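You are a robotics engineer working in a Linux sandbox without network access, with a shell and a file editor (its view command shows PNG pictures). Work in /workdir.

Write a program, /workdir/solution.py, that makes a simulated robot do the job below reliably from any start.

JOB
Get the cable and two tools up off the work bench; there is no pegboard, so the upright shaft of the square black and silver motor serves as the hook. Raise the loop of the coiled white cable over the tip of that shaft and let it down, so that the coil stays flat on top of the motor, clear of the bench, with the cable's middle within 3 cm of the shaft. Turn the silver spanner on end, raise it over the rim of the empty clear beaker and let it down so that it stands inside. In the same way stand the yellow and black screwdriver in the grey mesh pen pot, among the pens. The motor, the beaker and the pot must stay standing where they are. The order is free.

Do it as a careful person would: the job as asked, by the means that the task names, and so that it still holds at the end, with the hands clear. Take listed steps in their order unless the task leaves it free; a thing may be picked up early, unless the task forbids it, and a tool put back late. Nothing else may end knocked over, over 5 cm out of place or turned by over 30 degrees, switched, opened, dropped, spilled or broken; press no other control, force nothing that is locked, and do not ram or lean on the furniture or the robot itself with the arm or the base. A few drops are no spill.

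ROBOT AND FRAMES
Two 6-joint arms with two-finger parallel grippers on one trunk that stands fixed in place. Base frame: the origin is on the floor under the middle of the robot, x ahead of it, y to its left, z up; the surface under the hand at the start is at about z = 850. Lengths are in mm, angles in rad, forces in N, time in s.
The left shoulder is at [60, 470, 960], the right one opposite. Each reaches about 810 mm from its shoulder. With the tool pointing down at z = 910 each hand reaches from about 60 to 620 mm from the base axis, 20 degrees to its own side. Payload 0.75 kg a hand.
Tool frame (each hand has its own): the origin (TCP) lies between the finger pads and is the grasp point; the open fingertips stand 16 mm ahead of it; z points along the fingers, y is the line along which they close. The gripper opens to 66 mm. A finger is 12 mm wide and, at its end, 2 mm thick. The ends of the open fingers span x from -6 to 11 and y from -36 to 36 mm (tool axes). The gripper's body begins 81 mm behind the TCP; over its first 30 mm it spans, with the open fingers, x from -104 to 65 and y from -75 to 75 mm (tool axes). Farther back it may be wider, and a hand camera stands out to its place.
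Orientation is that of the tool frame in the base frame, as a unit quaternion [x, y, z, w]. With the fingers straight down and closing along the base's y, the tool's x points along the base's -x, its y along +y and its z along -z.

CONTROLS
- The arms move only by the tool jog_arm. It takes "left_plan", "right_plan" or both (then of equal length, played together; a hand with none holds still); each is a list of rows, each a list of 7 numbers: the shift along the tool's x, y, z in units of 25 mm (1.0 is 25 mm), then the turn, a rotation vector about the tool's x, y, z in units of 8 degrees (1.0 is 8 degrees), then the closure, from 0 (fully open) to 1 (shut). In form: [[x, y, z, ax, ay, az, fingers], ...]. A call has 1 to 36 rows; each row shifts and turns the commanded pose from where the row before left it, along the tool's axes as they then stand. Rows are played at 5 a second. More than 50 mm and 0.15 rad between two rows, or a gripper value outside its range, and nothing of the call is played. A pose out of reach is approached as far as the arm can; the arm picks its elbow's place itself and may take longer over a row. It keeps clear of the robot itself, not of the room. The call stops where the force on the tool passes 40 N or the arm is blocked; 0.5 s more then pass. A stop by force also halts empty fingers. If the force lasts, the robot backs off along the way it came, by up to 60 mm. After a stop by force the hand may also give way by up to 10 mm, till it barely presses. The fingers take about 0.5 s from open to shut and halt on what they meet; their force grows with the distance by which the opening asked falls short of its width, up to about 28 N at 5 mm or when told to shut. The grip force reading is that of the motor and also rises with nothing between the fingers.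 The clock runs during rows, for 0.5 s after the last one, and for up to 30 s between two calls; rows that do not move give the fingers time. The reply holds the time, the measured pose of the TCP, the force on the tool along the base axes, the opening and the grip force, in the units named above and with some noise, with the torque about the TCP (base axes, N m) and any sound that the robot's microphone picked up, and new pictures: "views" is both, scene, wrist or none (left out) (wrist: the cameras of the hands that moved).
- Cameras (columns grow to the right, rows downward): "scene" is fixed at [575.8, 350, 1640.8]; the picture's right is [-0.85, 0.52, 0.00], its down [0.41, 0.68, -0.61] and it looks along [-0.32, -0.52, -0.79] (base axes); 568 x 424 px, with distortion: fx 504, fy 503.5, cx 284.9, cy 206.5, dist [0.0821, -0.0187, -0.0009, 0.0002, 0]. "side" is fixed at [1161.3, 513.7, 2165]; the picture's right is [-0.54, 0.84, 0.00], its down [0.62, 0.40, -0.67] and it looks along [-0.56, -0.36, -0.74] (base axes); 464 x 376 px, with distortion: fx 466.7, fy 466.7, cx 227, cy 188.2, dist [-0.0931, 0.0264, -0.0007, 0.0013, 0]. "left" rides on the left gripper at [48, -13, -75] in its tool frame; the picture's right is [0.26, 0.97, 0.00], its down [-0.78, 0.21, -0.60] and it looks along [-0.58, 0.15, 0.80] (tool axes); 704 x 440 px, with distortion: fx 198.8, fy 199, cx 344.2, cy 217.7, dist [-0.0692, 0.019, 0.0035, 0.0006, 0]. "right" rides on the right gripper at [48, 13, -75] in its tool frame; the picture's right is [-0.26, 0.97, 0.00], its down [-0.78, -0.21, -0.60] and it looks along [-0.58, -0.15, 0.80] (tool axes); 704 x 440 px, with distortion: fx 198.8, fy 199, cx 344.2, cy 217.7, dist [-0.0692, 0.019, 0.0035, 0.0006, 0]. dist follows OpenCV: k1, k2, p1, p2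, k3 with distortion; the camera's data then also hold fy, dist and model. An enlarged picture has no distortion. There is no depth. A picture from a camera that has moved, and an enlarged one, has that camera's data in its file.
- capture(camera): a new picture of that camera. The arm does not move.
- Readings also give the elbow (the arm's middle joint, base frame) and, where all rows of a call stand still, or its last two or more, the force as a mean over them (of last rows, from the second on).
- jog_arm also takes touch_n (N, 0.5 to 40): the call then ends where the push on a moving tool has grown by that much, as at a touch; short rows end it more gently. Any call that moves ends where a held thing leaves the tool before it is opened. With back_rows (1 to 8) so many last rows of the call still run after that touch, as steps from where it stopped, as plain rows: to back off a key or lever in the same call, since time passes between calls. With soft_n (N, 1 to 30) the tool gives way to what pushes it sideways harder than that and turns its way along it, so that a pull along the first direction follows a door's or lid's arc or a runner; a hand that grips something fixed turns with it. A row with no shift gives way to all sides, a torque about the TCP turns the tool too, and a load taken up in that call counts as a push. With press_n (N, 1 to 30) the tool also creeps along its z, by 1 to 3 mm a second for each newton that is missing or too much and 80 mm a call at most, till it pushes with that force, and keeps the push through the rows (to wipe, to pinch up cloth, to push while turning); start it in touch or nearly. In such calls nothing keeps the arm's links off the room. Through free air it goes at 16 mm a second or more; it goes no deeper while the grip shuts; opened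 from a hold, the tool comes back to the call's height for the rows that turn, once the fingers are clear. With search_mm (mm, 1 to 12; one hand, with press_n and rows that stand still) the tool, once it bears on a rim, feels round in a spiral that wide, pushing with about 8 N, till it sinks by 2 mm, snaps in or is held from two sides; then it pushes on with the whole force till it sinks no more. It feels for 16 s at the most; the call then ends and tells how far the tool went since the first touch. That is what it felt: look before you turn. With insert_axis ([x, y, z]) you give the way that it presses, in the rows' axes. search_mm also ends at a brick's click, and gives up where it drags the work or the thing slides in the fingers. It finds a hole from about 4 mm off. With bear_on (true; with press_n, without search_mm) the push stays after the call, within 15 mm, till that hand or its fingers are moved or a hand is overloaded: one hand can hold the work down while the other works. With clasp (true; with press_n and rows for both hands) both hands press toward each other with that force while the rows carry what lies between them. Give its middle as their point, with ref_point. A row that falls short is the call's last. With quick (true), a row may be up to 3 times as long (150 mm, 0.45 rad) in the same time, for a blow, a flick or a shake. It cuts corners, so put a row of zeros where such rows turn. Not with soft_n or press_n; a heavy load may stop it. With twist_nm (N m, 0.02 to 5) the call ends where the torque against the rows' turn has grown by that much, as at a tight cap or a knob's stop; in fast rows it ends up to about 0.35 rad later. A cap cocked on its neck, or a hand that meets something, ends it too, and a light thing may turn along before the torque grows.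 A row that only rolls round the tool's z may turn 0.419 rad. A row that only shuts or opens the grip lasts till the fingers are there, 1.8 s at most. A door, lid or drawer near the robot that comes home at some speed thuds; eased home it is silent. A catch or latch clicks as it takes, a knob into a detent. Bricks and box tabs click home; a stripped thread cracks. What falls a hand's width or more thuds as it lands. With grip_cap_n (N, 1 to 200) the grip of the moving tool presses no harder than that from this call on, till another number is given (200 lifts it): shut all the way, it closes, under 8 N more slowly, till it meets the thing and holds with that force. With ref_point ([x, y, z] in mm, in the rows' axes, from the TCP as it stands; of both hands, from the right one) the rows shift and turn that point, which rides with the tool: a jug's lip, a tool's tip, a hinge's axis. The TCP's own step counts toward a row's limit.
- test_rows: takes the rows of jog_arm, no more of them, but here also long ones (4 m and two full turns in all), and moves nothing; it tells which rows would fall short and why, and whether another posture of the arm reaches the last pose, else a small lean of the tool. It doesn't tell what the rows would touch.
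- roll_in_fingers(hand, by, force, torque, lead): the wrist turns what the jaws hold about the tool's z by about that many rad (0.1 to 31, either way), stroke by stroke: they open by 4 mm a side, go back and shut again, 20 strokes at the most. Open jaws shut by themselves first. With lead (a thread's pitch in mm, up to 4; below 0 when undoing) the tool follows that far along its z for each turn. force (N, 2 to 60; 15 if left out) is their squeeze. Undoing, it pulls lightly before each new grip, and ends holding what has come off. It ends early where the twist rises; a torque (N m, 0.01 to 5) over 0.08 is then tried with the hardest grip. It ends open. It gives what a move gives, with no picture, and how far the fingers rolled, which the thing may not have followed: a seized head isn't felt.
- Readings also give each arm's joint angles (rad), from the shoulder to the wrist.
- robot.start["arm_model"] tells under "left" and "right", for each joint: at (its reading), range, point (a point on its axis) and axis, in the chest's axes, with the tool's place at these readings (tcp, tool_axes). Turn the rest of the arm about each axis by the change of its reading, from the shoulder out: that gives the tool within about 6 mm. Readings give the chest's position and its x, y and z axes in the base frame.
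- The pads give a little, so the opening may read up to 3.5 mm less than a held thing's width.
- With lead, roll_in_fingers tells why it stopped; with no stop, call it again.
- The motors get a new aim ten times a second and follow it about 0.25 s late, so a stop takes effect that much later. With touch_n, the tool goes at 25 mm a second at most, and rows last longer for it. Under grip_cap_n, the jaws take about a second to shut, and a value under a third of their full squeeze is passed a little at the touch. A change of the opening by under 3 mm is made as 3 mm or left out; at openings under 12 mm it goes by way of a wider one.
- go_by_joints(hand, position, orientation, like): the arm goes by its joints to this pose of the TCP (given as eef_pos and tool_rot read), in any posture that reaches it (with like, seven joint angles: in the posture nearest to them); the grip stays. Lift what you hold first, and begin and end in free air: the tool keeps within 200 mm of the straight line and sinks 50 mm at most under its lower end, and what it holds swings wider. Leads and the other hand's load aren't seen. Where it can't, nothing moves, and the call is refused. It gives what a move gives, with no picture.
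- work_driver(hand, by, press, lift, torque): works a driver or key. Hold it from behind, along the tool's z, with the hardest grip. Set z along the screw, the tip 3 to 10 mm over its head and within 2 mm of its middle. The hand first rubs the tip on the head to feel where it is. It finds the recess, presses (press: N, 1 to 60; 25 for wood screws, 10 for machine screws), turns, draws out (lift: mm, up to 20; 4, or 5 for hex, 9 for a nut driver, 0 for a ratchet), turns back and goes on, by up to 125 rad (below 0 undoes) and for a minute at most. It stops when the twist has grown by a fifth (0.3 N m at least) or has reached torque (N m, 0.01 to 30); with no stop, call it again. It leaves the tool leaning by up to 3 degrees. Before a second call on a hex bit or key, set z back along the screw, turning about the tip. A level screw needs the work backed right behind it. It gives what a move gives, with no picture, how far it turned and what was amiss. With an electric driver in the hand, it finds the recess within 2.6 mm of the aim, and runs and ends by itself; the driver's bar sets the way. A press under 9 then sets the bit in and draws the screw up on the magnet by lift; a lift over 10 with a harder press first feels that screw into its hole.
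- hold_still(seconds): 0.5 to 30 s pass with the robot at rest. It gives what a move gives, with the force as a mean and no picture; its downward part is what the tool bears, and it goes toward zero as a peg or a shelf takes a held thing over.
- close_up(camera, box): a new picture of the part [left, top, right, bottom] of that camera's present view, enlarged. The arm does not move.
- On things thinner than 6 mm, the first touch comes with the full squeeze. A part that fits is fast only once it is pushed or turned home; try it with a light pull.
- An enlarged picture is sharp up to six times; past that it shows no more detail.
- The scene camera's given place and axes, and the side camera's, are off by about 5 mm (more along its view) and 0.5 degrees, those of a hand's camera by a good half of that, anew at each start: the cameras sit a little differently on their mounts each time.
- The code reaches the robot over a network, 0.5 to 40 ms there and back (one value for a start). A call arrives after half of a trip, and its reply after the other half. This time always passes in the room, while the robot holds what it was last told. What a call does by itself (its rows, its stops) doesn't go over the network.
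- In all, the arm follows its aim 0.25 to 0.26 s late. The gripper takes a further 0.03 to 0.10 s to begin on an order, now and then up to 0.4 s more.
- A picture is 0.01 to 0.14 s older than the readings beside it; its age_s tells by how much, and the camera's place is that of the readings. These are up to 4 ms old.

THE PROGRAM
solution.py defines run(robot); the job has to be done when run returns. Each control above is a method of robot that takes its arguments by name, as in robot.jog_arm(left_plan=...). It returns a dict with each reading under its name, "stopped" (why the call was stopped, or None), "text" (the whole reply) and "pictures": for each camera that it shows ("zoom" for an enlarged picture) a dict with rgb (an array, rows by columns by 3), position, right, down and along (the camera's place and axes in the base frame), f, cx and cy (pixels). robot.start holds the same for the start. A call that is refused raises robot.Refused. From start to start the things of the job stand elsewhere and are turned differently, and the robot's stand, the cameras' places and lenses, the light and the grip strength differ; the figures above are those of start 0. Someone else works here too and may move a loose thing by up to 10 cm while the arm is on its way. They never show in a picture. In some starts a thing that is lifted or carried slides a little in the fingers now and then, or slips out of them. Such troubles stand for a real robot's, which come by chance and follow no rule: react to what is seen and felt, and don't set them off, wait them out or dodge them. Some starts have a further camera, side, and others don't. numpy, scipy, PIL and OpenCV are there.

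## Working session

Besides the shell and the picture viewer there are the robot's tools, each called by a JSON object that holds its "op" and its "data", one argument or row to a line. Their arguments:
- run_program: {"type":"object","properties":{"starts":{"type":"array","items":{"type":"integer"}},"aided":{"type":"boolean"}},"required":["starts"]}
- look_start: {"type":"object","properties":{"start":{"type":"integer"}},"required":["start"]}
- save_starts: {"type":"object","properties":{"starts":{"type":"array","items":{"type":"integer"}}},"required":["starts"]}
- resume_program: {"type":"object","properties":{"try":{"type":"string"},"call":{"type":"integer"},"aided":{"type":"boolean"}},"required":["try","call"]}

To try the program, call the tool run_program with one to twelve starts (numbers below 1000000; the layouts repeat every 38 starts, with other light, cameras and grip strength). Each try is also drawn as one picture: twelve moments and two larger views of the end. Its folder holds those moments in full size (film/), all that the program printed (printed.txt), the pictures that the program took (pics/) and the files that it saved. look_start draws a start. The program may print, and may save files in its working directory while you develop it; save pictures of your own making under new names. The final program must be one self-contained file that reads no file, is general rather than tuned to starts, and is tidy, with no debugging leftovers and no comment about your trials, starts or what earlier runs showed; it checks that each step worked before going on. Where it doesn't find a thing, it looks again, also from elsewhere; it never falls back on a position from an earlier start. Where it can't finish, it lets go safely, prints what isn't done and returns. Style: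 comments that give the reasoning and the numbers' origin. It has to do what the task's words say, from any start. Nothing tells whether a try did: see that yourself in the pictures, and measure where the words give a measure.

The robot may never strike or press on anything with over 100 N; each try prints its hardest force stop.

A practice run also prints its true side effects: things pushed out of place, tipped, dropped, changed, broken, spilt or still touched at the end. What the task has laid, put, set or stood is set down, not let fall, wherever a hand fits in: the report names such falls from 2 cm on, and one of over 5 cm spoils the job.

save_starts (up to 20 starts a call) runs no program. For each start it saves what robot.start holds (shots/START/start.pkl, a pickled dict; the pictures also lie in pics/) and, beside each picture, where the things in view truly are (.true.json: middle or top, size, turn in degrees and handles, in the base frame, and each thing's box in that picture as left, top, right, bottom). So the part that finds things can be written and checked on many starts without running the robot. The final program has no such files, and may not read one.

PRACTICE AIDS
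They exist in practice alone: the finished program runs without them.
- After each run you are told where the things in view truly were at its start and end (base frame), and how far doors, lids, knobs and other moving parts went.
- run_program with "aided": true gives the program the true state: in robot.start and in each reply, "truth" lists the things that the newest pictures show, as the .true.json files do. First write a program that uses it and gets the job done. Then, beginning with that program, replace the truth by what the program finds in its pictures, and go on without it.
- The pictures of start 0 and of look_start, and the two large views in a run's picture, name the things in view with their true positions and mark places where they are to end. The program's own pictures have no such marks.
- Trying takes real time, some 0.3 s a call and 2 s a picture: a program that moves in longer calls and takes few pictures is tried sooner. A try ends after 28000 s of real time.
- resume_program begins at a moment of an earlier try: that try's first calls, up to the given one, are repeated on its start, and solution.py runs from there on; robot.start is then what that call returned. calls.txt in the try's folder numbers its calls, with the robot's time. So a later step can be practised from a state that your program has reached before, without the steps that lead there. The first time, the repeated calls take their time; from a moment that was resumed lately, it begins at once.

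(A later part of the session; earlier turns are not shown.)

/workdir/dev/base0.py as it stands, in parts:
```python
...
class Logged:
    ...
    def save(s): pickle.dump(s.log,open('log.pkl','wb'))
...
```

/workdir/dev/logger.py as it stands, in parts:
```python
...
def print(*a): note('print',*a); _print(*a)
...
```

{"op": "run_program", "data": {
  "starts": [719,1442,2165,3838,7601,11402,19003,38004,76005,152006,380007,760008],
  "aided": false
}}

```text
start 719: the program ran to its end; ended at 236 s after 141 calls; force stops 0; side effects: none; picture: runs/044_start719/film.png
truly, at the start (base frame, mm): coiled cable middle [303.0, -69.0, 857.0], turned -90.0 degrees; servo motor middle [471.0, -84.0, 897.0], turned 147.0 degrees; spanner middle [305.0, -264.0, 854.0], turned 88.0 degrees; beaker top [411.0, -189.0, 854.0], turned -144.0 degrees; cross screwdriver middle [354.0, 205.0, 865.0], turned 23.0 degrees; pen pot top [346.0, 49.0, 854.0], turned 100.0 degrees; ballpoint pen middle [320.0, 59.0, 924.0], turned 99.0 degrees; lab beaker middle [412.0, -188.0, 897.0], turned -144.0 degrees; ballpoint pen middle [367.0, 67.0, 924.0], turned 100.0 degrees; ballpoint pen middle [351.0, 21.0, 924.0], turned 100.0 degrees; pen pot middle [346.0, 49.0, 899.0], turned 100.0 degrees; turntable switch middle [572.0, -230.0, 905.0], turned to -25.0 degrees (shut -25.0, open 25.0); wooden ball middle [519.0, 99.0, 879.0], turned -90.0 degrees; speed dial middle [578.0, -380.0, 910.0], turned to -50.0 degrees (shut -50.0, open 50.0); blue ball middle [519.0, 175.0, 882.0], turned -90.0 degrees; red ball middle [519.0, 251.0, 884.0], turned -90.0 degrees
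truly, at the end (base frame, mm): coiled cable middle [458.0, -74.0, 927.0], turned 168.0 degrees; servo motor middle [471.0, -84.0, 897.0], turned 147.0 degrees; spanner middle [429.0, -196.0, 929.0], turned 152.0 degrees; beaker top [411.0, -189.0, 854.0], turned -145.0 degrees; cross screwdriver middle [350.0, 59.0, 944.0], turned -122.0 degrees; pen pot top [345.0, 46.0, 854.0], turned 101.0 degrees; hex key middle [327.0, -500.0, 853.0], turned -90.0 degrees; ballpoint pen middle [319.0, 56.0, 924.0], turned 101.0 degrees; ballpoint pen middle [362.0, 60.0, 921.0], turned 88.0 degrees; pen pot middle [345.0, 46.0, 899.0], turned 101.0 degrees; ballpoint pen middle [352.0, 19.0, 924.0], turned 101.0 degrees; touch meter switch middle [583.0, -522.0, 910.0], turned to 25.0 degrees (shut -25.0, open 25.0); speed dial middle [578.0, -380.0, 910.0], turned to -50.0 degrees (shut -50.0, open 50.0); lab beaker middle [413.0, -188.0, 897.0], turned -145.0 degrees; jar lid middle [340.0, 630.0, 949.0], turned -90.0 degrees; zero button middle [579.0, -615.0, 909.0], slid to -0.0 (shut 0.0, open 4.0)
truly, parts that move: turntable switch turns from -25 (shut) to 25 (open) degrees: -25 at the start, -25 to -25 on the way, -25 at the end; speed dial turns from -50 (shut) to 50 (open) degrees: -50 at the start, -50 to -50 on the way, -50 at the end; reset button slides from 0 (shut) to 4 (open) mm: -0 at the start, -0 to -0 on the way, -0 at the end; roll timer switch turns from -25 (shut) to 25 (open) degrees: -25 at the start, -25 to -25 on the way, -25 at the end; touch meter switch turns from -25 (shut) to 25 (open) degrees: 25 at the start, 25 to 25 on the way, 25 at the end; grey bench drawer slides from 0 (shut) to 330 (open) mm: 0 at the start, 0 to 0 on the way, 0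 at the end; turntable platter turns from 0 (shut) to 360 (open) degrees: 0 at the start, 0 to 0 on the way, 0 at the end; zero button slides from 0 (shut) to 4 (open) mm: -0 at the start, -0 to -0 on the way, -0 at the end
The cable is in its place at the motor.
The spanner is in its place at the beaker.
The screwdriver is in its place at the pot.

start 1442: the program ran to its end; ended at 283 s after 154 calls; force stops 0; side effects: none; picture: runs/044_start1442/film.png
truly, at the start (base frame, mm): coiled cable middle [256.0, -76.0, 857.0], turned -90.0 degrees; servo motor middle [384.0, -52.0, 897.0], turned -23.0 degrees; spanner middle [296.0, -283.0, 854.0], turned 68.0 degrees; beaker top [410.0, -244.0, 854.0], turned -48.0 degrees; cross screwdriver middle [277.0, 242.0, 865.0], turned 124.0 degrees; pen pot top [381.0, 79.0, 854.0], turned -81.0 degrees; ballpoint pen middle [359.0, 61.0, 924.0], turned -81.0 degrees; ballpoint pen middle [377.0, 107.0, 924.0], turned -81.0 degrees; ballpoint pen middle [407.0, 68.0, 924.0], turned -82.0 degrees; pen pot middle [381.0, 79.0, 899.0], turned -81.0 degrees; lab beaker middle [409.0, -243.0, 897.0], turned -48.0 degrees; wooden ball middle [513.0, 99.0, 879.0], turned -90.0 degrees; blue ball middle [513.0, 175.0, 882.0], turned -90.0 degrees; turntable switch middle [522.0, -230.0, 905.0], turned to -25.0 degrees (shut -25.0, open 25.0); red ball middle [513.0, 251.0, 884.0], turned -90.0 degrees; ball tray middle [551.0, 175.0, 863.0], turned -90.0 degrees
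truly, at the end (base frame, mm): coiled cable middle [387.0, -62.0, 927.0], turned -65.0 degrees; servo motor middle [384.0, -52.0, 897.0], turned -23.0 degrees; spanner middle [427.0, -252.0, 929.0], turned 154.0 degrees; beaker top [410.0, -244.0, 854.0], turned -48.0 degrees; cross screwdriver middle [366.0, 81.0, 945.0], turned 18.0 degrees; pen pot top [382.0, 79.0, 854.0], turned -82.0 degrees; lab beaker middle [409.0, -243.0, 897.0], turned -48.0 degrees; ballpoint pen middle [390.0, 105.0, 923.0], turned -80.0 degrees; ballpoint pen middle [360.0, 61.0, 924.0], turned -80.0 degrees; ballpoint pen middle [402.0, 92.0, 922.0], turned -81.0 degrees; hex key middle [321.0, -500.0, 853.0], turned -90.0 degrees; pen pot middle [382.0, 79.0, 899.0], turned -82.0 degrees; jar lid middle [290.0, 630.0, 949.0], turned -90.0 degrees; turntable switch middle [522.0, -230.0, 905.0], turned to -25.0 degrees (shut -25.0, open 25.0); speed dial middle [528.0, -380.0, 910.0], turned to -50.0 degrees (shut -50.0, open 50.0); red ball middle [513.0, 251.0, 884.0], turned -90.0 degrees
truly, parts that move: turntable switch turns from -25 (shut) to 25 (open) degrees: -25 at the start, -25 to -25 on the way, -25 at the end; speed dial turns from -50 (shut) to 50 (open) degrees: -50 at the start, -50 to -50 on the way, -50 at the end; reset button slides from 0 (shut) to 4 (open) mm: -0 at the start, -0 to -0 on the way, -0 at the end; roll timer switch turns from -25 (shut) to 25 (open) degrees: -25 at the start, -25 to -25 on the way, -25 at the end; touch meter switch turns from -25 (shut) to 25 (open) degrees: 25 at the start, 25 to 25 on the way, 25 at the end; zero button slides from 0 (shut) to 4 (open) mm: -0 at the start, -0 to -0 on the way, -0 at the end; turntable platter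 turns from 0 (shut) to 360 (open) degrees: 0 at the start, 0 to 0 on the way, 0 at the end; bench scale tare button slides from 0 (shut) to 2 (open) mm: -0 at the start, -0 to -0 on the way, -0 at the end
The cable is in its place at the motor.
The spanner is in its place at the beaker.
The screwdriver is in its place at the pot.

start 2165: the program ran to its end; ended at 235 s after 136 calls; force stops 0; side effects: none; picture: runs/044_start2165/film.png
truly, at the start (base frame, mm): coiled cable middle [275.0, 3.0, 857.0], turned -90.0 degrees; servo motor middle [355.0, -61.0, 897.0], turned -9.0 degrees; spanner middle [311.0, -213.0, 854.0], turned 170.0 degrees; beaker top [417.0, -374.0, 854.0], turned 1.0 degrees; cross screwdriver middle [311.0, 209.0, 865.0], turned 159.0 degrees; pen pot top [452.0, 67.0, 854.0], turned 142.0 degrees; ballpoint pen middle [426.0, 57.0, 924.0], turned 141.0 degrees; ballpoint pen middle [456.0, 95.0, 924.0], turned 142.0 degrees; ballpoint pen middle [474.0, 49.0, 924.0], turned 142.0 degrees; pen pot middle [452.0, 67.0, 899.0], turned 142.0 degrees; turntable switch middle [522.0, -230.0, 905.0], turned to -25.0 degrees (shut -25.0, open 25.0); lab beaker middle [415.0, -374.0, 897.0], turned 1.0 degrees; wooden ball middle [586.0, 99.0, 879.0], turned -90.0 degrees; speed dial middle [528.0, -380.0, 910.0], turned to -50.0 degrees (shut -50.0, open 50.0); blue ball middle [586.0, 175.0, 882.0], turned -90.0 degrees; red ball middle [586.0, 251.0, 884.0], turned -90.0 degrees
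truly, at the end (base frame, mm): coiled cable middle [362.0, -67.0, 927.0], turned -47.0 degrees; servo motor middle [355.0, -61.0, 897.0], turned -9.0 degrees; spanner middle [433.0, -383.0, 929.0], turned 147.0 degrees; beaker top [417.0, -374.0, 854.0], turned 0.0 degrees; cross screwdriver middle [457.0, 53.0, 944.0], turned 118.0 degrees; pen pot top [452.0, 68.0, 854.0], turned 141.0 degrees; lab beaker middle [415.0, -374.0, 897.0], turned 0.0 degrees; hex key middle [394.0, -500.0, 853.0], turned -90.0 degrees; turntable switch middle [522.0, -230.0, 905.0], turned to -25.0 degrees (shut -25.0, open 25.0); speed dial middle [528.0, -380.0, 910.0], turned to -50.0 degrees (shut -50.0, open 50.0); ballpoint pen middle [444.0, 43.0, 922.0], turned 141.0 degrees; ballpoint pen middle [475.0, 69.0, 921.0], turned 146.0 degrees; bench scale tare button middle [514.0, 395.0, 869.0], slid to -0.0 (shut 0.0, open 2.0); pen pot middle [452.0, 68.0, 899.0], turned 141.0 degrees; ballpoint pen middle [470.0, 55.0, 921.0], turned 138.0 degrees
truly, parts that move: turntable switch turns from -25 (shut) to 25 (open) degrees: -25 at the start, -25 to -25 on the way, -25 at the end; speed dial turns from -50 (shut) to 50 (open) degrees: -50 at the start, -50 to -50 on the way, -50 at the end; reset button slides from 0 (shut) to 4 (open) mm: -0 at the start, -0 to -0 on the way, -0 at the end; bench scale tare button slides from 0 (shut) to 2 (open) mm: -0 at the start, -0 to -0 on the way, -0 at the end; roll timer switch turns from -25 (shut) to 25 (open) degrees: -25 at the start, -25 to -25 on the way, -25 at the end; grey bench drawer slides from 0 (shut) to 330 (open) mm: 0 at the start, 0 to 0 on the way, 0 at the end; touch meter switch turns from -25 (shut) to 25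 (open) degrees: 25 at the start, 25 to 25 on the way, 25 at the end; turntable platter turns from 0 (shut) to 360 (open) degrees: 0 at the start, 0 to 0 on the way, 0 at the end
The cable is in its place at the motor.
The spanner is in its place at the beaker.
The screwdriver is in its place at the pot.

start 3838: the program ran to its end; ended at 276 s after 162 calls; force stops 0; side effects: none; picture: runs/044_start3838/film.png
truly, at the start (base frame, mm): coiled cable middle [397.0, -96.0, 857.0], turned -90.0 degrees; servo motor middle [537.0, -62.0, 897.0], turned 23.0 degrees; spanner middle [282.0, -282.0, 854.0], turned -150.0 degrees; cross screwdriver middle [297.0, 136.0, 865.0], turned 135.0 degrees; pen pot top [440.0, 101.0, 854.0], turned -90.0 degrees; ballpoint pen middle [416.0, 87.0, 924.0], turned -90.0 degrees; ballpoint pen middle [440.0, 129.0, 924.0], turned -90.0 degrees; turntable switch middle [522.0, -230.0, 905.0], turned to -25.0 degrees (shut -25.0, open 25.0); ballpoint pen middle [464.0, 87.0, 924.0], turned -90.0 degrees; pen pot middle [440.0, 101.0, 899.0], turned -90.0 degrees; lab beaker middle [520.0, -164.0, 897.0], turned 47.0 degrees; speed dial middle [528.0, -380.0, 910.0], turned to -50.0 degrees (shut -50.0, open 50.0); reset button middle [630.0, -115.0, 899.0], slid to -0.0 (shut 0.0, open 4.0); wooden ball middle [552.0, 130.0, 879.0], turned -90.0 degrees; hex key middle [360.0, -469.0, 853.0], turned -90.0 degrees; roll timer switch middle [623.0, -45.0, 900.0], turned to -25.0 degrees (shut -25.0, open 25.0)
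truly, at the end (base frame, mm): coiled cable middle [547.0, -63.0, 927.0], turned -10.0 degrees; servo motor middle [537.0, -62.0, 897.0], turned 23.0 degrees; spanner middle [539.0, -171.0, 929.0], turned 155.0 degrees; beaker top [522.0, -163.0, 854.0], turned 47.0 degrees; cross screwdriver middle [429.0, 83.0, 940.0], turned 57.0 degrees; pen pot top [440.0, 101.0, 854.0], turned -91.0 degrees; ballpoint pen middle [421.0, 111.0, 921.0], turned -83.0 degrees; ballpoint pen middle [438.0, 128.0, 924.0], turned -91.0 degrees; hex key middle [360.0, -469.0, 853.0], turned -90.0 degrees; pen pot middle [440.0, 101.0, 899.0], turned -91.0 degrees; ballpoint pen middle [464.0, 86.0, 924.0], turned -91.0 degrees; turntable switch middle [522.0, -230.0, 905.0], turned to -25.0 degrees (shut -25.0, open 25.0); speed dial middle [528.0, -380.0, 910.0], turned to -50.0 degrees (shut -50.0, open 50.0); lab beaker middle [521.0, -165.0, 897.0], turned 47.0 degrees; bench scale tare button middle [514.0, 395.0, 869.0], slid to -0.0 (shut 0.0, open 2.0); red ball middle [552.0, 282.0, 884.0], turned -90.0 degrees
truly, parts that move: turntable switch turns from -25 (shut) to 25 (open) degrees: -25 at the start, -25 to -25 on the way, -25 at the end; speed dial turns from -50 (shut) to 50 (open) degrees: -50 at the start, -50 to -50 on the way, -50 at the end; reset button slides from 0 (shut) to 4 (open) mm: -0 at the start, -0 to -0 on the way, -0 at the end; roll timer switch turns from -25 (shut) to 25 (open) degrees: -25 at the start, -25 to -25 on the way, -25 at the end; turntable platter turns from 0 (shut) to 360 (open) degrees: 0 at the start, 0 to 0 on the way, 0 at the end; bench scale tare button slides from 0 (shut) to 2 (open) mm: -0 at the start, -0 to -0 on the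 way, -0 at the end; touch meter switch turns from -25 (shut) to 25 (open) degrees: 25 at the start, 25 to 25 on the way, 25 at the end; grey bench drawer slides from 0 (shut) to 330 (open) mm: 0 at the start, 0 to 0 on the way, 0 at the end
Setback: the right arm was stopped in row 7 (right hand): the held thing left the tool; the commanded pose is now the measured one.
The cable is in its place at the motor.
The spanner is in its place at the beaker.
The screwdriver is in its place at the pot.

start 7601: the program ran to its end; ended at 249 s after 134 calls; force stops 1, the hardest at 44 N; side effects: none; picture: runs/044_start7601/film.png
truly, at the start (base frame, mm): coiled cable middle [264.0, -195.0, 857.0], turned -90.0 degrees; servo motor middle [450.0, -93.0, 897.0], turned -174.0 degrees; spanner middle [312.0, -408.0, 854.0], turned 135.0 degrees; beaker top [436.0, -422.0, 854.0], turned 96.0 degrees; cross screwdriver middle [282.0, 143.0, 865.0], turned -74.0 degrees; pen pot top [422.0, 82.0, 854.0], turned -92.0 degrees; chequered calibration board middle [420.0, 630.0, 913.0], turned -90.0 degrees; jar lid middle [290.0, 630.0, 949.0], turned -90.0 degrees; bench scale tare button middle [514.0, 395.0, 869.0], slid to -0.0 (shut 0.0, open 2.0); slotted board foot middle [420.0, 630.0, 865.0], turned -90.0 degrees; bead jar middle [290.0, 630.0, 901.0], turned -90.0 degrees; bench scale middle [600.0, 450.0, 859.0], turned -90.0 degrees; lab beaker middle [436.0, -424.0, 897.0], turned 96.0 degrees; speed dial middle [528.0, -380.0, 910.0], turned to -50.0 degrees (shut -50.0, open 50.0); marker beacon middle [600.0, 700.0, 883.0], turned -90.0 degrees; sponge middle [285.0, 760.0, 866.0]
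truly, at the end (base frame, mm): coiled cable middle [442.0, -90.0, 927.0], turned 122.0 degrees; servo motor middle [450.0, -93.0, 897.0], turned -174.0 degrees; spanner middle [453.0, -432.0, 930.0], turned -36.0 degrees; beaker top [436.0, -422.0, 854.0], turned 96.0 degrees; cross screwdriver middle [419.0, 66.0, 943.0], turned 71.0 degrees; pen pot top [423.0, 84.0, 854.0], turned -91.0 degrees; ballpoint pen middle [420.0, 111.0, 924.0], turned -92.0 degrees; lab beaker middle [436.0, -423.0, 897.0], turned 96.0 degrees; ballpoint pen middle [398.0, 72.0, 924.0], turned -90.0 degrees; jar lid middle [290.0, 630.0, 949.0], turned -90.0 degrees; pen pot middle [423.0, 84.0, 899.0], turned -91.0 degrees; ballpoint pen middle [447.0, 70.0, 924.0], turned -91.0 degrees; turntable switch middle [522.0, -230.0, 905.0], turned to -25.0 degrees (shut -25.0, open 25.0); speed dial middle [528.0, -380.0, 910.0], turned to -50.0 degrees (shut -50.0, open 50.0); bead jar middle [290.0, 630.0, 901.0], turned -90.0 degrees; hex key middle [360.0, -560.0, 853.0], turned -90.0 degrees
truly, parts that move: bench scale tare button slides from 0 (shut) to 2 (open) mm: -0 at the start, -0 to -0 on the way, -0 at the end; speed dial turns from -50 (shut) to 50 (open) degrees: -50 at the start, -50 to -50 on the way, -50 at the end; turntable switch turns from -25 (shut) to 25 (open) degrees: -25 at the start, -25 to -25 on the way, -25 at the end; touch meter switch turns from -25 (shut) to 25 (open) degrees: 25 at the start, 25 to 25 on the way, 25 at the end; reset button slides from 0 (shut) to 4 (open) mm: -0 at the start, -0 to -0 on the way, -0 at the end; roll timer switch turns from -25 (shut) to 25 (open) degrees: -25 at the start, -25 to -25 on the way, -25 at the end; zero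 button slides from 0 (shut) to 4 (open) mm: -0 at the start, -0 to -0 on the way, -0 at the end; turntable platter turns from 0 (shut) to 360 (open) degrees: 0 at the start, 0 to 0 on the way, 0 at the end
The cable is in its place at the motor.
The spanner is in its place at the beaker.
The screwdriver is in its place at the pot.

start 11402: the program ran to its end; ended at 316 s after 183 calls; force stops 0; side effects: none; picture: runs/044_start11402/film.png
truly, at the start (base frame, mm): coiled cable middle [386.0, 88.0, 857.0], turned -90.0 degrees; servo motor middle [410.0, -33.0, 897.0], turned -134.0 degrees; spanner middle [363.0, -218.0, 854.0], turned 79.0 degrees; beaker top [534.0, -168.0, 854.0], turned -95.0 degrees; cross screwdriver middle [348.0, 276.0, 865.0], turned -131.0 degrees; pen pot top [494.0, 149.0, 854.0], turned 110.0 degrees; lab beaker middle [534.0, -166.0, 897.0], turned -95.0 degrees; ballpoint pen middle [466.0, 154.0, 924.0], turned 110.0 degrees; ballpoint pen middle [504.0, 123.0, 924.0], turned 110.0 degrees; turntable switch middle [572.0, -230.0, 905.0], turned to -25.0 degrees (shut -25.0, open 25.0); ballpoint pen middle [512.0, 171.0, 924.0], turned 110.0 degrees; pen pot middle [494.0, 149.0, 899.0], turned 110.0 degrees; speed dial middle [578.0, -380.0, 910.0], turned to -50.0 degrees (shut -50.0, open 50.0); reset button middle [680.0, -115.0, 899.0], slid to -0.0 (shut 0.0, open 4.0); hex key middle [410.0, -463.0, 853.0], turned -90.0 degrees; roll timer switch middle [673.0, -45.0, 900.0], turned to -25.0 degrees (shut -25.0, open 25.0)
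truly, at the end (base frame, mm): coiled cable middle [415.0, -38.0, 927.0], turned -38.0 degrees; servo motor middle [410.0, -33.0, 897.0], turned -134.0 degrees; spanner middle [551.0, -178.0, 929.0], turned 157.0 degrees; beaker top [535.0, -168.0, 854.0], turned -95.0 degrees; cross screwdriver middle [476.0, 136.0, 945.0], turned 87.0 degrees; pen pot top [494.0, 149.0, 854.0], turned 110.0 degrees; ballpoint pen middle [467.0, 154.0, 924.0], turned 109.0 degrees; hex key middle [410.0, -463.0, 853.0], turned -90.0 degrees; jar lid middle [340.0, 630.0, 949.0], turned -90.0 degrees; ballpoint pen middle [512.0, 171.0, 924.0], turned 110.0 degrees; ballpoint pen middle [504.0, 123.0, 924.0], turned 110.0 degrees; pen pot middle [494.0, 149.0, 899.0], turned 110.0 degrees; bead jar middle [340.0, 630.0, 901.0], turned -90.0 degrees; lab beaker middle [535.0, -166.0, 897.0], turned -95.0 degrees; turntable switch middle [572.0, -230.0, 905.0], turned to -25.0 degrees (shut -25.0, open 25.0); speed dial middle [578.0, -380.0, 910.0], turned to -50.0 degrees (shut -50.0, open 50.0)
truly, parts that move: turntable switch turns from -25 (shut) to 25 (open) degrees: -25 at the start, -25 to -25 on the way, -25 at the end; speed dial turns from -50 (shut) to 50 (open) degrees: -50 at the start, -50 to -50 on the way, -50 at the end; reset button slides from 0 (shut) to 4 (open) mm: -0 at the start, -0 to -0 on the way, -0 at the end; roll timer switch turns from -25 (shut) to 25 (open) degrees: -25 at the start, -25 to -25 on the way, -25 at the end; grey bench drawer slides from 0 (shut) to 330 (open) mm: 0 at the start, 0 to 0 on the way, 0 at the end; bench scale tare button slides from 0 (shut) to 2 (open) mm: -0 at the start, -0 to -0 on the way, -0 at the end; touch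 meter switch turns from -25 (shut) to 25 (open) degrees: 25 at the start, 25 to 25 on the way, 25 at the end; turntable platter turns from 0 (shut) to 360 (open) degrees: 0 at the start, 0 to 0 on the way, 0 at the end
Setback: the right arm was stopped in row 10 (right hand): the held thing left the tool; the commanded pose is now the measured one.
Setback: the cable is no longer under the hand.
The cable is in its place at the motor.
The spanner is in its place at the beaker.
The screwdriver is in its place at the pot.

start 19003: the program ran to its end; ended at 265 s after 143 calls; force stops 0; side effects: none; picture: runs/044_start19003/film.png
truly, at the start (base frame, mm): coiled cable middle [311.0, 1.0, 857.0], turned -90.0 degrees; servo motor middle [455.0, -15.0, 897.0], turned 112.0 degrees; spanner middle [405.0, -193.0, 854.0], turned 172.0 degrees; beaker top [383.0, -297.0, 854.0], turned -117.0 degrees; cross screwdriver middle [321.0, 330.0, 865.0], turned -77.0 degrees; pen pot top [313.0, 117.0, 854.0], turned 87.0 degrees; ballpoint pen middle [338.0, 130.0, 924.0], turned 87.0 degrees; ballpoint pen middle [290.0, 133.0, 924.0], turned 86.0 degrees; ballpoint pen middle [311.0, 89.0, 924.0], turned 87.0 degrees; pen pot middle [313.0, 117.0, 899.0], turned 87.0 degrees; wooden ball middle [516.0, 149.0, 879.0], turned -90.0 degrees; blue ball middle [516.0, 225.0, 882.0], turned -90.0 degrees; lab beaker middle [384.0, -295.0, 897.0], turned -117.0 degrees; red ball middle [516.0, 301.0, 884.0], turned -90.0 degrees; ball tray middle [554.0, 225.0, 863.0], turned -90.0 degrees; turntable switch middle [522.0, -180.0, 905.0], turned to -25.0 degrees (shut -25.0, open 25.0)
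truly, at the end (base frame, mm): coiled cable middle [449.0, -21.0, 927.0], turned -112.0 degrees; servo motor middle [455.0, -15.0, 897.0], turned 112.0 degrees; spanner middle [397.0, -308.0, 929.0], turned 139.0 degrees; beaker top [382.0, -296.0, 854.0], turned -117.0 degrees; cross screwdriver middle [302.0, 134.0, 940.0], turned -67.0 degrees; pen pot top [313.0, 117.0, 854.0], turned 87.0 degrees; ballpoint pen middle [290.0, 132.0, 923.0], turned 85.0 degrees; ballpoint pen middle [338.0, 130.0, 924.0], turned 87.0 degrees; lab beaker middle [383.0, -295.0, 897.0], turned -117.0 degrees; ballpoint pen middle [311.0, 89.0, 924.0], turned 87.0 degrees; pen pot middle [313.0, 117.0, 899.0], turned 87.0 degrees; hex key middle [324.0, -450.0, 853.0], turned -90.0 degrees; red ball middle [516.0, 301.0, 884.0], turned -90.0 degrees; speed dial middle [528.0, -330.0, 910.0], turned to -50.0 degrees (shut -50.0, open 50.0); blue ball middle [516.0, 225.0, 882.0], turned -90.0 degrees; turntable switch middle [522.0, -180.0, 905.0], turned to -25.0 degrees (shut -25.0, open 25.0)
truly, parts that move: turntable switch turns from -25 (shut) to 25 (open) degrees: -25 at the start, -25 to -25 on the way, -25 at the end; speed dial turns from -50 (shut) to 50 (open) degrees: -50 at the start, -50 to -50 on the way, -50 at the end; reset button slides from 0 (shut) to 4 (open) mm: -0 at the start, -0 to -0 on the way, -0 at the end; roll timer switch turns from -25 (shut) to 25 (open) degrees: -25 at the start, -25 to -25 on the way, -25 at the end; touch meter switch turns from -25 (shut) to 25 (open) degrees: 25 at the start, 25 to 25 on the way, 25 at the end; turntable platter turns from 0 (shut) to 360 (open) degrees: 0 at the start, 0 to 0 on the way, 0 at the end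; zero button slides from 0 (shut) to 4 (open) mm: -0 at the start, -0 to -0 on the way, -0 at the end; bench scale tare button slides from 0 (shut) to 2 (open) mm: -0 at the start, -0 to -0 on the way, -0 at the end
The cable is in its place at the motor.
The spanner is in its place at the beaker.
The screwdriver is in its place at the pot.

start 38004: the program ran to its end; ended at 230 s after 140 calls; force stops 0; side effects: none; picture: runs/044_start38004/film.png
truly, at the start (base frame, mm): coiled cable middle [321.0, -82.0, 857.0], turned -90.0 degrees; servo motor middle [416.0, -63.0, 897.0], turned -176.0 degrees; spanner middle [367.0, -288.0, 854.0], turned -128.0 degrees; beaker top [497.0, -345.0, 854.0], turned -72.0 degrees; cross screwdriver middle [420.0, 138.0, 865.0], turned -141.0 degrees; pen pot top [531.0, -54.0, 854.0], turned 98.0 degrees; ballpoint pen middle [505.0, -43.0, 924.0], turned 98.0 degrees; ballpoint pen middle [535.0, -82.0, 924.0], turned 98.0 degrees; ballpoint pen middle [553.0, -37.0, 924.0], turned 98.0 degrees; pen pot middle [531.0, -54.0, 899.0], turned 98.0 degrees; wooden ball middle [567.0, 49.0, 879.0], turned -90.0 degrees; lab beaker middle [496.0, -343.0, 897.0], turned -72.0 degrees; blue ball middle [567.0, 125.0, 882.0], turned -90.0 degrees; turntable switch middle [572.0, -280.0, 905.0], turned to -25.0 degrees (shut -25.0, open 25.0); red ball middle [567.0, 201.0, 884.0], turned -90.0 degrees; ball tray middle [605.0, 125.0, 863.0], turned -90.0 degrees
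truly, at the end (base frame, mm): coiled cable middle [417.0, -70.0, 927.0], turned -90.0 degrees; servo motor middle [416.0, -63.0, 897.0], turned -176.0 degrees; spanner middle [515.0, -351.0, 929.0], turned 165.0 degrees; beaker top [497.0, -345.0, 854.0], turned -72.0 degrees; cross screwdriver middle [523.0, -40.0, 945.0], turned -126.0 degrees; pen pot top [528.0, -59.0, 854.0], turned 101.0 degrees; jar lid middle [340.0, 580.0, 949.0], turned -90.0 degrees; bead jar middle [340.0, 580.0, 901.0], turned -90.0 degrees; lab beaker middle [497.0, -343.0, 897.0], turned -72.0 degrees; hex key middle [375.0, -550.0, 853.0], turned -90.0 degrees; turntable switch middle [572.0, -280.0, 905.0], turned to -25.0 degrees (shut -25.0, open 25.0); chequered calibration board middle [470.0, 580.0, 913.0], turned -90.0 degrees; ballpoint pen middle [502.0, -50.0, 924.0], turned 100.0 degrees; ballpoint pen middle [533.0, -87.0, 924.0], turned 101.0 degrees
truly, parts that move: turntable switch turns from -25 (shut) to 25 (open) degrees: -25 at the start, -25 to -25 on the way, -25 at the end; speed dial turns from -50 (shut) to 50 (open) degrees: -50 at the start, -50 to -50 on the way, -50 at the end; bench scale tare button slides from 0 (shut) to 2 (open) mm: -0 at the start, -0 to -0 on the way, -0 at the end; grey bench drawer slides from 0 (shut) to 330 (open) mm: 0 at the start, 0 to 0 on the way, 0 at the end; roll timer switch turns from -25 (shut) to 25 (open) degrees: -25 at the start, -25 to -25 on the way, -25 at the end; reset button slides from 0 (shut) to 4 (open) mm: -0 at the start, -0 to -0 on the way, -0 at the end; touch meter switch turns from -25 (shut) to 25 (open) degrees: 25 at the start, 25 to 25 on the way, 25 at the end; turntable platter turns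 from 0 (shut) to 360 (open) degrees: 0 at the start, 0 to 0 on the way, 0 at the end
The cable is in its place at the motor.
The spanner is in its place at the beaker.
The screwdriver is in its place at the pot.

start 76005: the program ran to its end; ended at 365 s after 197 calls; force stops 0; side effects: none; picture: runs/044_start76005/film.png
truly, at the start (base frame, mm): coiled cable middle [337.0, 4.0, 857.0], turned -90.0 degrees; servo motor middle [355.0, -112.0, 897.0], turned 1.0 degrees; spanner middle [275.0, -165.0, 854.0], turned -104.0 degrees; beaker top [406.0, -212.0, 854.0], turned -106.0 degrees; cross screwdriver middle [257.0, 230.0, 865.0], turned -92.0 degrees; pen pot top [353.0, 186.0, 854.0], turned 0.0 degrees; ballpoint pen middle [325.0, 186.0, 924.0], turned 0.0 degrees; ballpoint pen middle [367.0, 162.0, 924.0], turned 0.0 degrees; ballpoint pen middle [367.0, 210.0, 924.0], turned -1.0 degrees; pen pot middle [353.0, 186.0, 899.0], turned 0.0 degrees; lab beaker middle [406.0, -210.0, 897.0], turned -106.0 degrees; wooden ball middle [502.0, 149.0, 879.0], turned -90.0 degrees; turntable switch middle [522.0, -180.0, 905.0], turned to -25.0 degrees (shut -25.0, open 25.0); blue ball middle [502.0, 225.0, 882.0], turned -90.0 degrees; red ball middle [502.0, 301.0, 884.0], turned -90.0 degrees; ball tray middle [540.0, 225.0, 863.0], turned -90.0 degrees
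truly, at the end (base frame, mm): coiled cable middle [365.0, -97.0, 927.0], turned 66.0 degrees; servo motor middle [355.0, -112.0, 897.0], turned 1.0 degrees; spanner middle [421.0, -223.0, 930.0], turned -33.0 degrees; beaker top [405.0, -212.0, 854.0], turned -106.0 degrees; cross screwdriver middle [338.0, 201.0, 945.0], turned -95.0 degrees; pen pot top [353.0, 186.0, 854.0], turned 0.0 degrees; ballpoint pen middle [325.0, 186.0, 924.0], turned 0.0 degrees; ballpoint pen middle [367.0, 210.0, 924.0], turned -1.0 degrees; ballpoint pen middle [367.0, 162.0, 924.0], turned 0.0 degrees; pen pot middle [353.0, 186.0, 899.0], turned 0.0 degrees; lab beaker middle [406.0, -210.0, 897.0], turned -106.0 degrees; hex key middle [310.0, -450.0, 853.0], turned -90.0 degrees; speed dial middle [528.0, -330.0, 910.0], turned to -50.0 degrees (shut -50.0, open 50.0); red ball middle [502.0, 301.0, 884.0], turned -90.0 degrees; blue ball middle [502.0, 225.0, 882.0], turned -90.0 degrees; turntable switch middle [522.0, -180.0, 905.0], turned to -25.0 degrees (shut -25.0, open 25.0)
truly, parts that move: turntable switch turns from -25 (shut) to 25 (open) degrees: -25 at the start, -25 to -25 on the way, -25 at the end; speed dial turns from -50 (shut) to 50 (open) degrees: -50 at the start, -50 to -50 on the way, -50 at the end; reset button slides from 0 (shut) to 4 (open) mm: -0 at the start, -0 to -0 on the way, -0 at the end; roll timer switch turns from -25 (shut) to 25 (open) degrees: -25 at the start, -25 to -25 on the way, -25 at the end; touch meter switch turns from -25 (shut) to 25 (open) degrees: 25 at the start, 25 to 25 on the way, 25 at the end; turntable platter turns from 0 (shut) to 360 (open) degrees: 0 at the start, 0 to 0 on the way, 0 at the end; bench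 scale tare button slides from 0 (shut) to 2 (open) mm: -0 at the start, -0 to -0 on the way, -0 at the end
Setback: the hand cannot bring the spanner to its place as it holds it.
The cable is in its place at the motor.
The spanner is in its place at the beaker.
The screwdriver is in its place at the pot.

start 152006: the program ran to its end; ended at 293 s after 164 calls; force stops 0; side effects: none; picture: runs/044_start152006/film.png
truly, at the start (base frame, mm): coiled cable middle [252.0, -47.0, 857.0], turned -90.0 degrees; servo motor middle [425.0, -121.0, 897.0], turned -48.0 degrees; spanner middle [276.0, -224.0, 854.0], turned 84.0 degrees; beaker top [402.0, -278.0, 854.0], turned -3.0 degrees; cross screwdriver middle [305.0, 217.0, 865.0], turned 110.0 degrees; pen pot top [346.0, 45.0, 854.0], turned 92.0 degrees; ballpoint pen middle [322.0, 59.0, 924.0], turned 91.0 degrees; ballpoint pen middle [347.0, 17.0, 924.0], turned 92.0 degrees; ballpoint pen middle [370.0, 60.0, 924.0], turned 92.0 degrees; pen pot middle [346.0, 45.0, 899.0], turned 92.0 degrees; lab beaker middle [400.0, -278.0, 897.0], turned -3.0 degrees; turntable switch middle [522.0, -230.0, 905.0], turned to -25.0 degrees (shut -25.0, open 25.0); wooden ball middle [470.0, 99.0, 879.0], turned -90.0 degrees; speed dial middle [528.0, -380.0, 910.0], turned to -50.0 degrees (shut -50.0, open 50.0); blue ball middle [470.0, 175.0, 882.0], turned -90.0 degrees; ball tray middle [508.0, 175.0, 863.0], turned -90.0 degrees
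truly, at the end (base frame, mm): coiled cable middle [411.0, -124.0, 927.0], turned -170.0 degrees; servo motor middle [425.0, -121.0, 897.0], turned -48.0 degrees; spanner middle [411.0, -294.0, 929.0], turned 123.0 degrees; cross screwdriver middle [353.0, 54.0, 944.0], turned -122.0 degrees; pen pot top [344.0, 43.0, 854.0], turned 92.0 degrees; hex key middle [278.0, -500.0, 853.0], turned -90.0 degrees; lab beaker middle [400.0, -278.0, 897.0], turned -4.0 degrees; touch meter switch middle [533.0, -522.0, 910.0], turned to 25.0 degrees (shut -25.0, open 25.0); ballpoint pen middle [320.0, 56.0, 924.0], turned 92.0 degrees; speed dial middle [528.0, -380.0, 910.0], turned to -50.0 degrees (shut -50.0, open 50.0); zero button middle [529.0, -615.0, 909.0], slid to -0.0 (shut 0.0, open 4.0); red ball middle [470.0, 251.0, 884.0], turned -90.0 degrees; ballpoint pen middle [355.0, 25.0, 921.0], turned 98.0 degrees; ballpoint pen middle [345.0, 15.0, 924.0], turned 92.0 degrees; jar lid middle [290.0, 630.0, 949.0], turned -90.0 degrees; pen pot middle [344.0, 43.0, 899.0], turned 92.0 degrees
truly, parts that move: turntable switch turns from -25 (shut) to 25 (open) degrees: -25 at the start, -25 to -25 on the way, -25 at the end; speed dial turns from -50 (shut) to 50 (open) degrees: -50 at the start, -50 to -50 on the way, -50 at the end; reset button slides from 0 (shut) to 4 (open) mm: -0 at the start, -0 to -0 on the way, -0 at the end; roll timer switch turns from -25 (shut) to 25 (open) degrees: -25 at the start, -25 to -25 on the way, -25 at the end; turntable platter turns from 0 (shut) to 360 (open) degrees: 0 at the start, 0 to 0 on the way, 0 at the end; grey bench drawer slides from 0 (shut) to 330 (open) mm: 0 at the start, 0 to 0 on the way, 0 at the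 end; touch meter switch turns from -25 (shut) to 25 (open) degrees: 25 at the start, 25 to 25 on the way, 25 at the end; zero button slides from 0 (shut) to 4 (open) mm: -0 at the start, -0 to -0 on the way, -0 at the end
Setback: the right arm was stopped in row 6 (right hand): the held thing left the tool; the commanded pose is now the measured one.
The cable is in its place at the motor.
The spanner is in its place at the beaker.
The screwdriver is in its place at the pot.

start 380007: the program ran to its end; ended at 238 s after 135 calls; force stops 0; side effects: none; picture: runs/044_start380007/film.png
truly, at the start (base frame, mm): coiled cable middle [349.0, 42.0, 857.0], turned -90.0 degrees; servo motor middle [451.0, -55.0, 897.0], turned 36.0 degrees; spanner middle [264.0, -344.0, 854.0], turned -93.0 degrees; beaker top [416.0, -235.0, 854.0], turned -24.0 degrees; cross screwdriver middle [266.0, 195.0, 865.0], turned -97.0 degrees; pen pot top [415.0, 174.0, 854.0], turned -144.0 degrees; lab beaker middle [414.0, -234.0, 897.0], turned -24.0 degrees; ballpoint pen middle [389.0, 185.0, 924.0], turned -144.0 degrees; ballpoint pen middle [418.0, 146.0, 924.0], turned -145.0 degrees; turntable switch middle [522.0, -280.0, 905.0], turned to -25.0 degrees (shut -25.0, open 25.0); ballpoint pen middle [438.0, 191.0, 924.0], turned -144.0 degrees; pen pot middle [415.0, 174.0, 899.0], turned -144.0 degrees; speed dial middle [528.0, -430.0, 910.0], turned to -50.0 degrees (shut -50.0, open 50.0); reset button middle [630.0, -165.0, 899.0], slid to -0.0 (shut 0.0, open 4.0); roll timer switch middle [623.0, -95.0, 900.0], turned to -25.0 degrees (shut -25.0, open 25.0); wooden ball middle [552.0, 80.0, 879.0], turned -90.0 degrees
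truly, at the end (base frame, mm): coiled cable middle [451.0, -62.0, 927.0], turned -86.0 degrees; servo motor middle [451.0, -55.0, 897.0], turned 36.0 degrees; spanner middle [431.0, -247.0, 929.0], turned 139.0 degrees; cross screwdriver middle [405.0, 186.0, 940.0], turned -49.0 degrees; pen pot top [420.0, 170.0, 854.0], turned -144.0 degrees; ballpoint pen middle [394.0, 179.0, 924.0], turned -141.0 degrees; lab beaker middle [415.0, -234.0, 897.0], turned -24.0 degrees; jar lid middle [290.0, 580.0, 949.0], turned -90.0 degrees; ballpoint pen middle [443.0, 186.0, 924.0], turned -144.0 degrees; ballpoint pen middle [421.0, 142.0, 924.0], turned -144.0 degrees; pen pot middle [420.0, 170.0, 899.0], turned -144.0 degrees; bead jar middle [290.0, 580.0, 901.0], turned -90.0 degrees; hex key middle [360.0, -519.0, 853.0], turned -90.0 degrees; turntable switch middle [522.0, -280.0, 905.0], turned to -25.0 degrees (shut -25.0, open 25.0); chequered calibration board middle [420.0, 580.0, 913.0], turned -90.0 degrees; bench scale tare button middle [514.0, 345.0, 869.0], slid to -0.0 (shut 0.0, open 2.0)
truly, parts that move: turntable switch turns from -25 (shut) to 25 (open) degrees: -25 at the start, -25 to -25 on the way, -25 at the end; speed dial turns from -50 (shut) to 50 (open) degrees: -50 at the start, -50 to -50 on the way, -50 at the end; reset button slides from 0 (shut) to 4 (open) mm: -0 at the start, -0 to -0 on the way, -0 at the end; roll timer switch turns from -25 (shut) to 25 (open) degrees: -25 at the start, -25 to -25 on the way, -25 at the end; grey bench drawer slides from 0 (shut) to 330 (open) mm: 0 at the start, 0 to 0 on the way, 0 at the end; turntable platter turns from 0 (shut) to 360 (open) degrees: 0 at the start, 0 to 0 on the way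, 0 at the end; bench scale tare button slides from 0 (shut) to 2 (open) mm: -0 at the start, -0 to -0 on the way, -0 at the end
The cable is in its place at the motor.
The spanner is in its place at the beaker.
The screwdriver is in its place at the pot.

start 760008: the program ran to its end; ended at 320 s after 162 calls; force stops 1, the hardest at 40 N; side effects: none; picture: runs/044_start760008/film.png
truly, at the start (base frame, mm): coiled cable middle [261.0, 73.0, 857.0], turned -90.0 degrees; servo motor middle [417.0, 35.0, 897.0], turned -58.0 degrees; spanner middle [398.0, -97.0, 854.0], turned 5.0 degrees; cross screwdriver middle [330.0, 226.0, 865.0], turned -90.0 degrees; pen pot top [421.0, 206.0, 854.0], turned 52.0 degrees; ballpoint pen middle [411.0, 232.0, 924.0], turned 51.0 degrees; ballpoint pen middle [404.0, 184.0, 924.0], turned 52.0 degrees; ballpoint pen middle [449.0, 202.0, 924.0], turned 52.0 degrees; pen pot middle [421.0, 206.0, 899.0], turned 52.0 degrees; blue ball middle [552.0, 241.0, 882.0], turned -90.0 degrees; wooden ball middle [552.0, 165.0, 879.0], turned -90.0 degrees; red ball middle [552.0, 317.0, 884.0], turned -90.0 degrees; lab beaker middle [412.0, -225.0, 897.0], turned -159.0 degrees; ball tray middle [590.0, 241.0, 863.0], turned -90.0 degrees; turntable switch middle [522.0, -130.0, 905.0], turned to -25.0 degrees (shut -25.0, open 25.0); steel ball middle [628.0, 241.0, 874.0], turned -90.0 degrees
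truly, at the end (base frame, mm): coiled cable middle [415.0, 29.0, 927.0], turned -154.0 degrees; servo motor middle [417.0, 35.0, 897.0], turned -58.0 degrees; spanner middle [429.0, -223.0, 928.0], turned -175.0 degrees; cross screwdriver middle [436.0, 208.0, 944.0], turned -165.0 degrees; pen pot top [421.0, 206.0, 854.0], turned 52.0 degrees; ballpoint pen middle [412.0, 232.0, 924.0], turned 52.0 degrees; ballpoint pen middle [402.0, 186.0, 924.0], turned 52.0 degrees; lab beaker middle [411.0, -225.0, 897.0], turned -159.0 degrees; ballpoint pen middle [426.0, 184.0, 921.0], turned 27.0 degrees; pen pot middle [421.0, 206.0, 899.0], turned 52.0 degrees; hex key middle [360.0, -434.0, 853.0], turned -90.0 degrees; speed dial middle [528.0, -280.0, 910.0], turned to -50.0 degrees (shut -50.0, open 50.0); touch meter switch middle [533.0, -422.0, 910.0], turned to 25.0 degrees (shut -25.0, open 25.0); turntable switch middle [522.0, -130.0, 905.0], turned to -25.0 degrees (shut -25.0, open 25.0); red ball middle [552.0, 317.0, 884.0], turned -90.0 degrees; blue ball middle [552.0, 241.0, 882.0], turned -90.0 degrees
truly, parts that move: turntable switch turns from -25 (shut) to 25 (open) degrees: -25 at the start, -25 to -25 on the way, -25 at the end; speed dial turns from -50 (shut) to 50 (open) degrees: -50 at the start, -50 to -50 on the way, -50 at the end; reset button slides from 0 (shut) to 4 (open) mm: -0 at the start, -0 to -0 on the way, -0 at the end; touch meter switch turns from -25 (shut) to 25 (open) degrees: 25 at the start, 25 to 25 on the way, 25 at the end; roll timer switch turns from -25 (shut) to 25 (open) degrees: -25 at the start, -25 to -25 on the way, -25 at the end; grey bench drawer slides from 0 (shut) to 330 (open) mm: 0 at the start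, 0 to 0 on the way, 0 at the end; turntable platter turns from 0 (shut) to 360 (open) degrees: 0 at the start, 0 to 0 on the way, 0 at the end; zero button slides from 0 (shut) to 4 (open) mm: -0 at the start, -0 to -0 on the way, -0 at the end
Setback: the right arm was stopped in row 10 (right hand): the held thing left the tool; the commanded pose is now the measured one.
The cable is in its place at the motor.
The spanner is in its place at the beaker.
The screwdriver is in its place at the pot.
```

```bash
cd /workdir; cmp solution.py dev/final_v2.py && echo same; ls runs/044_start719/film | tail -4; python - <<'E'
import glob
from PIL import Image, ImageDraw
S=[719,1442,2165,3838,7601,11402,19003,38004,76005,152006,380007,760008]
W,H=568,424
M=Image.new('RGB',(4*W,3*H))
for i,s in enumerate(S):
    fs=sorted(f for f in glob.glob(f'runs/044_start{s}/film/*') if f.endswith(('.png','.jpg')))
    fs=[f for f in fs if Image.open(f).size[0]/Image.open(f).size[1]<1.5]
    im=Image.open(fs[-1]).convert('RGB').resize((W,H)); ImageDraw.Draw(im).text((5,5),str(s),fill=(255,255,0))
    M.paste(im,((i%4)*W,(i//4)*H))
M.save('tmp/final_ends.png'); print(fs[-1])
E
```

```text
same
08_147s.png
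09_176s.png
10_202s.png
11_236s.png
Traceback (most recent call last):
  File "<stdin>", line 9, in <module>
IndexError: list index out of range
```

View /workdir/tmp/final_ends.png

```text
The path /workdir/tmp/final_ends.png does not exist. Please provide a valid path.
```

```bash
cd /workdir; python - <<'E'
import glob
from PIL import Image, ImageDraw
S=[719,1442,2165,3838,7601,11402,19003,38004,76005,152006,380007,760008]
W,H=568,424
M=Image.new('RGB',(4*W,3*H))
for i,s in enumerate(S):
    f=sorted(glob.glob(f'runs/044_start{s}/film/*.png'))[-1]
    im=Image.open(f).convert('RGB'); print(f,im.size)
    im.thumbnail((W,H)); ImageDraw.Draw(im).text((5,5),str(s),fill=(255,255,0))
    M.paste(im,((i%4)*W,(i//4)*H))
M.save('tmp/final_ends.png')
E
```

```text
runs/044_start719/film/11_236s.png (640, 400)
runs/044_start1442/film/11_283s.png (640, 400)
runs/044_start2165/film/11_235s.png (640, 400)
runs/044_start3838/film/11_276s.png (640, 400)
runs/044_start7601/film/11_249s.png (640, 400)
runs/044_start11402/film/11_316s.png (640, 400)
runs/044_start19003/film/11_265s.png (640, 400)
runs/044_start38004/film/11_230s.png (640, 400)
runs/044_start76005/film/11_365s.png (640, 400)
runs/044_start152006/film/11_293s.png (640, 400)
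runs/044_start380007/film/11_238s.png (640, 400)
runs/044_start760008/film/11_320s.png (640, 400)
```

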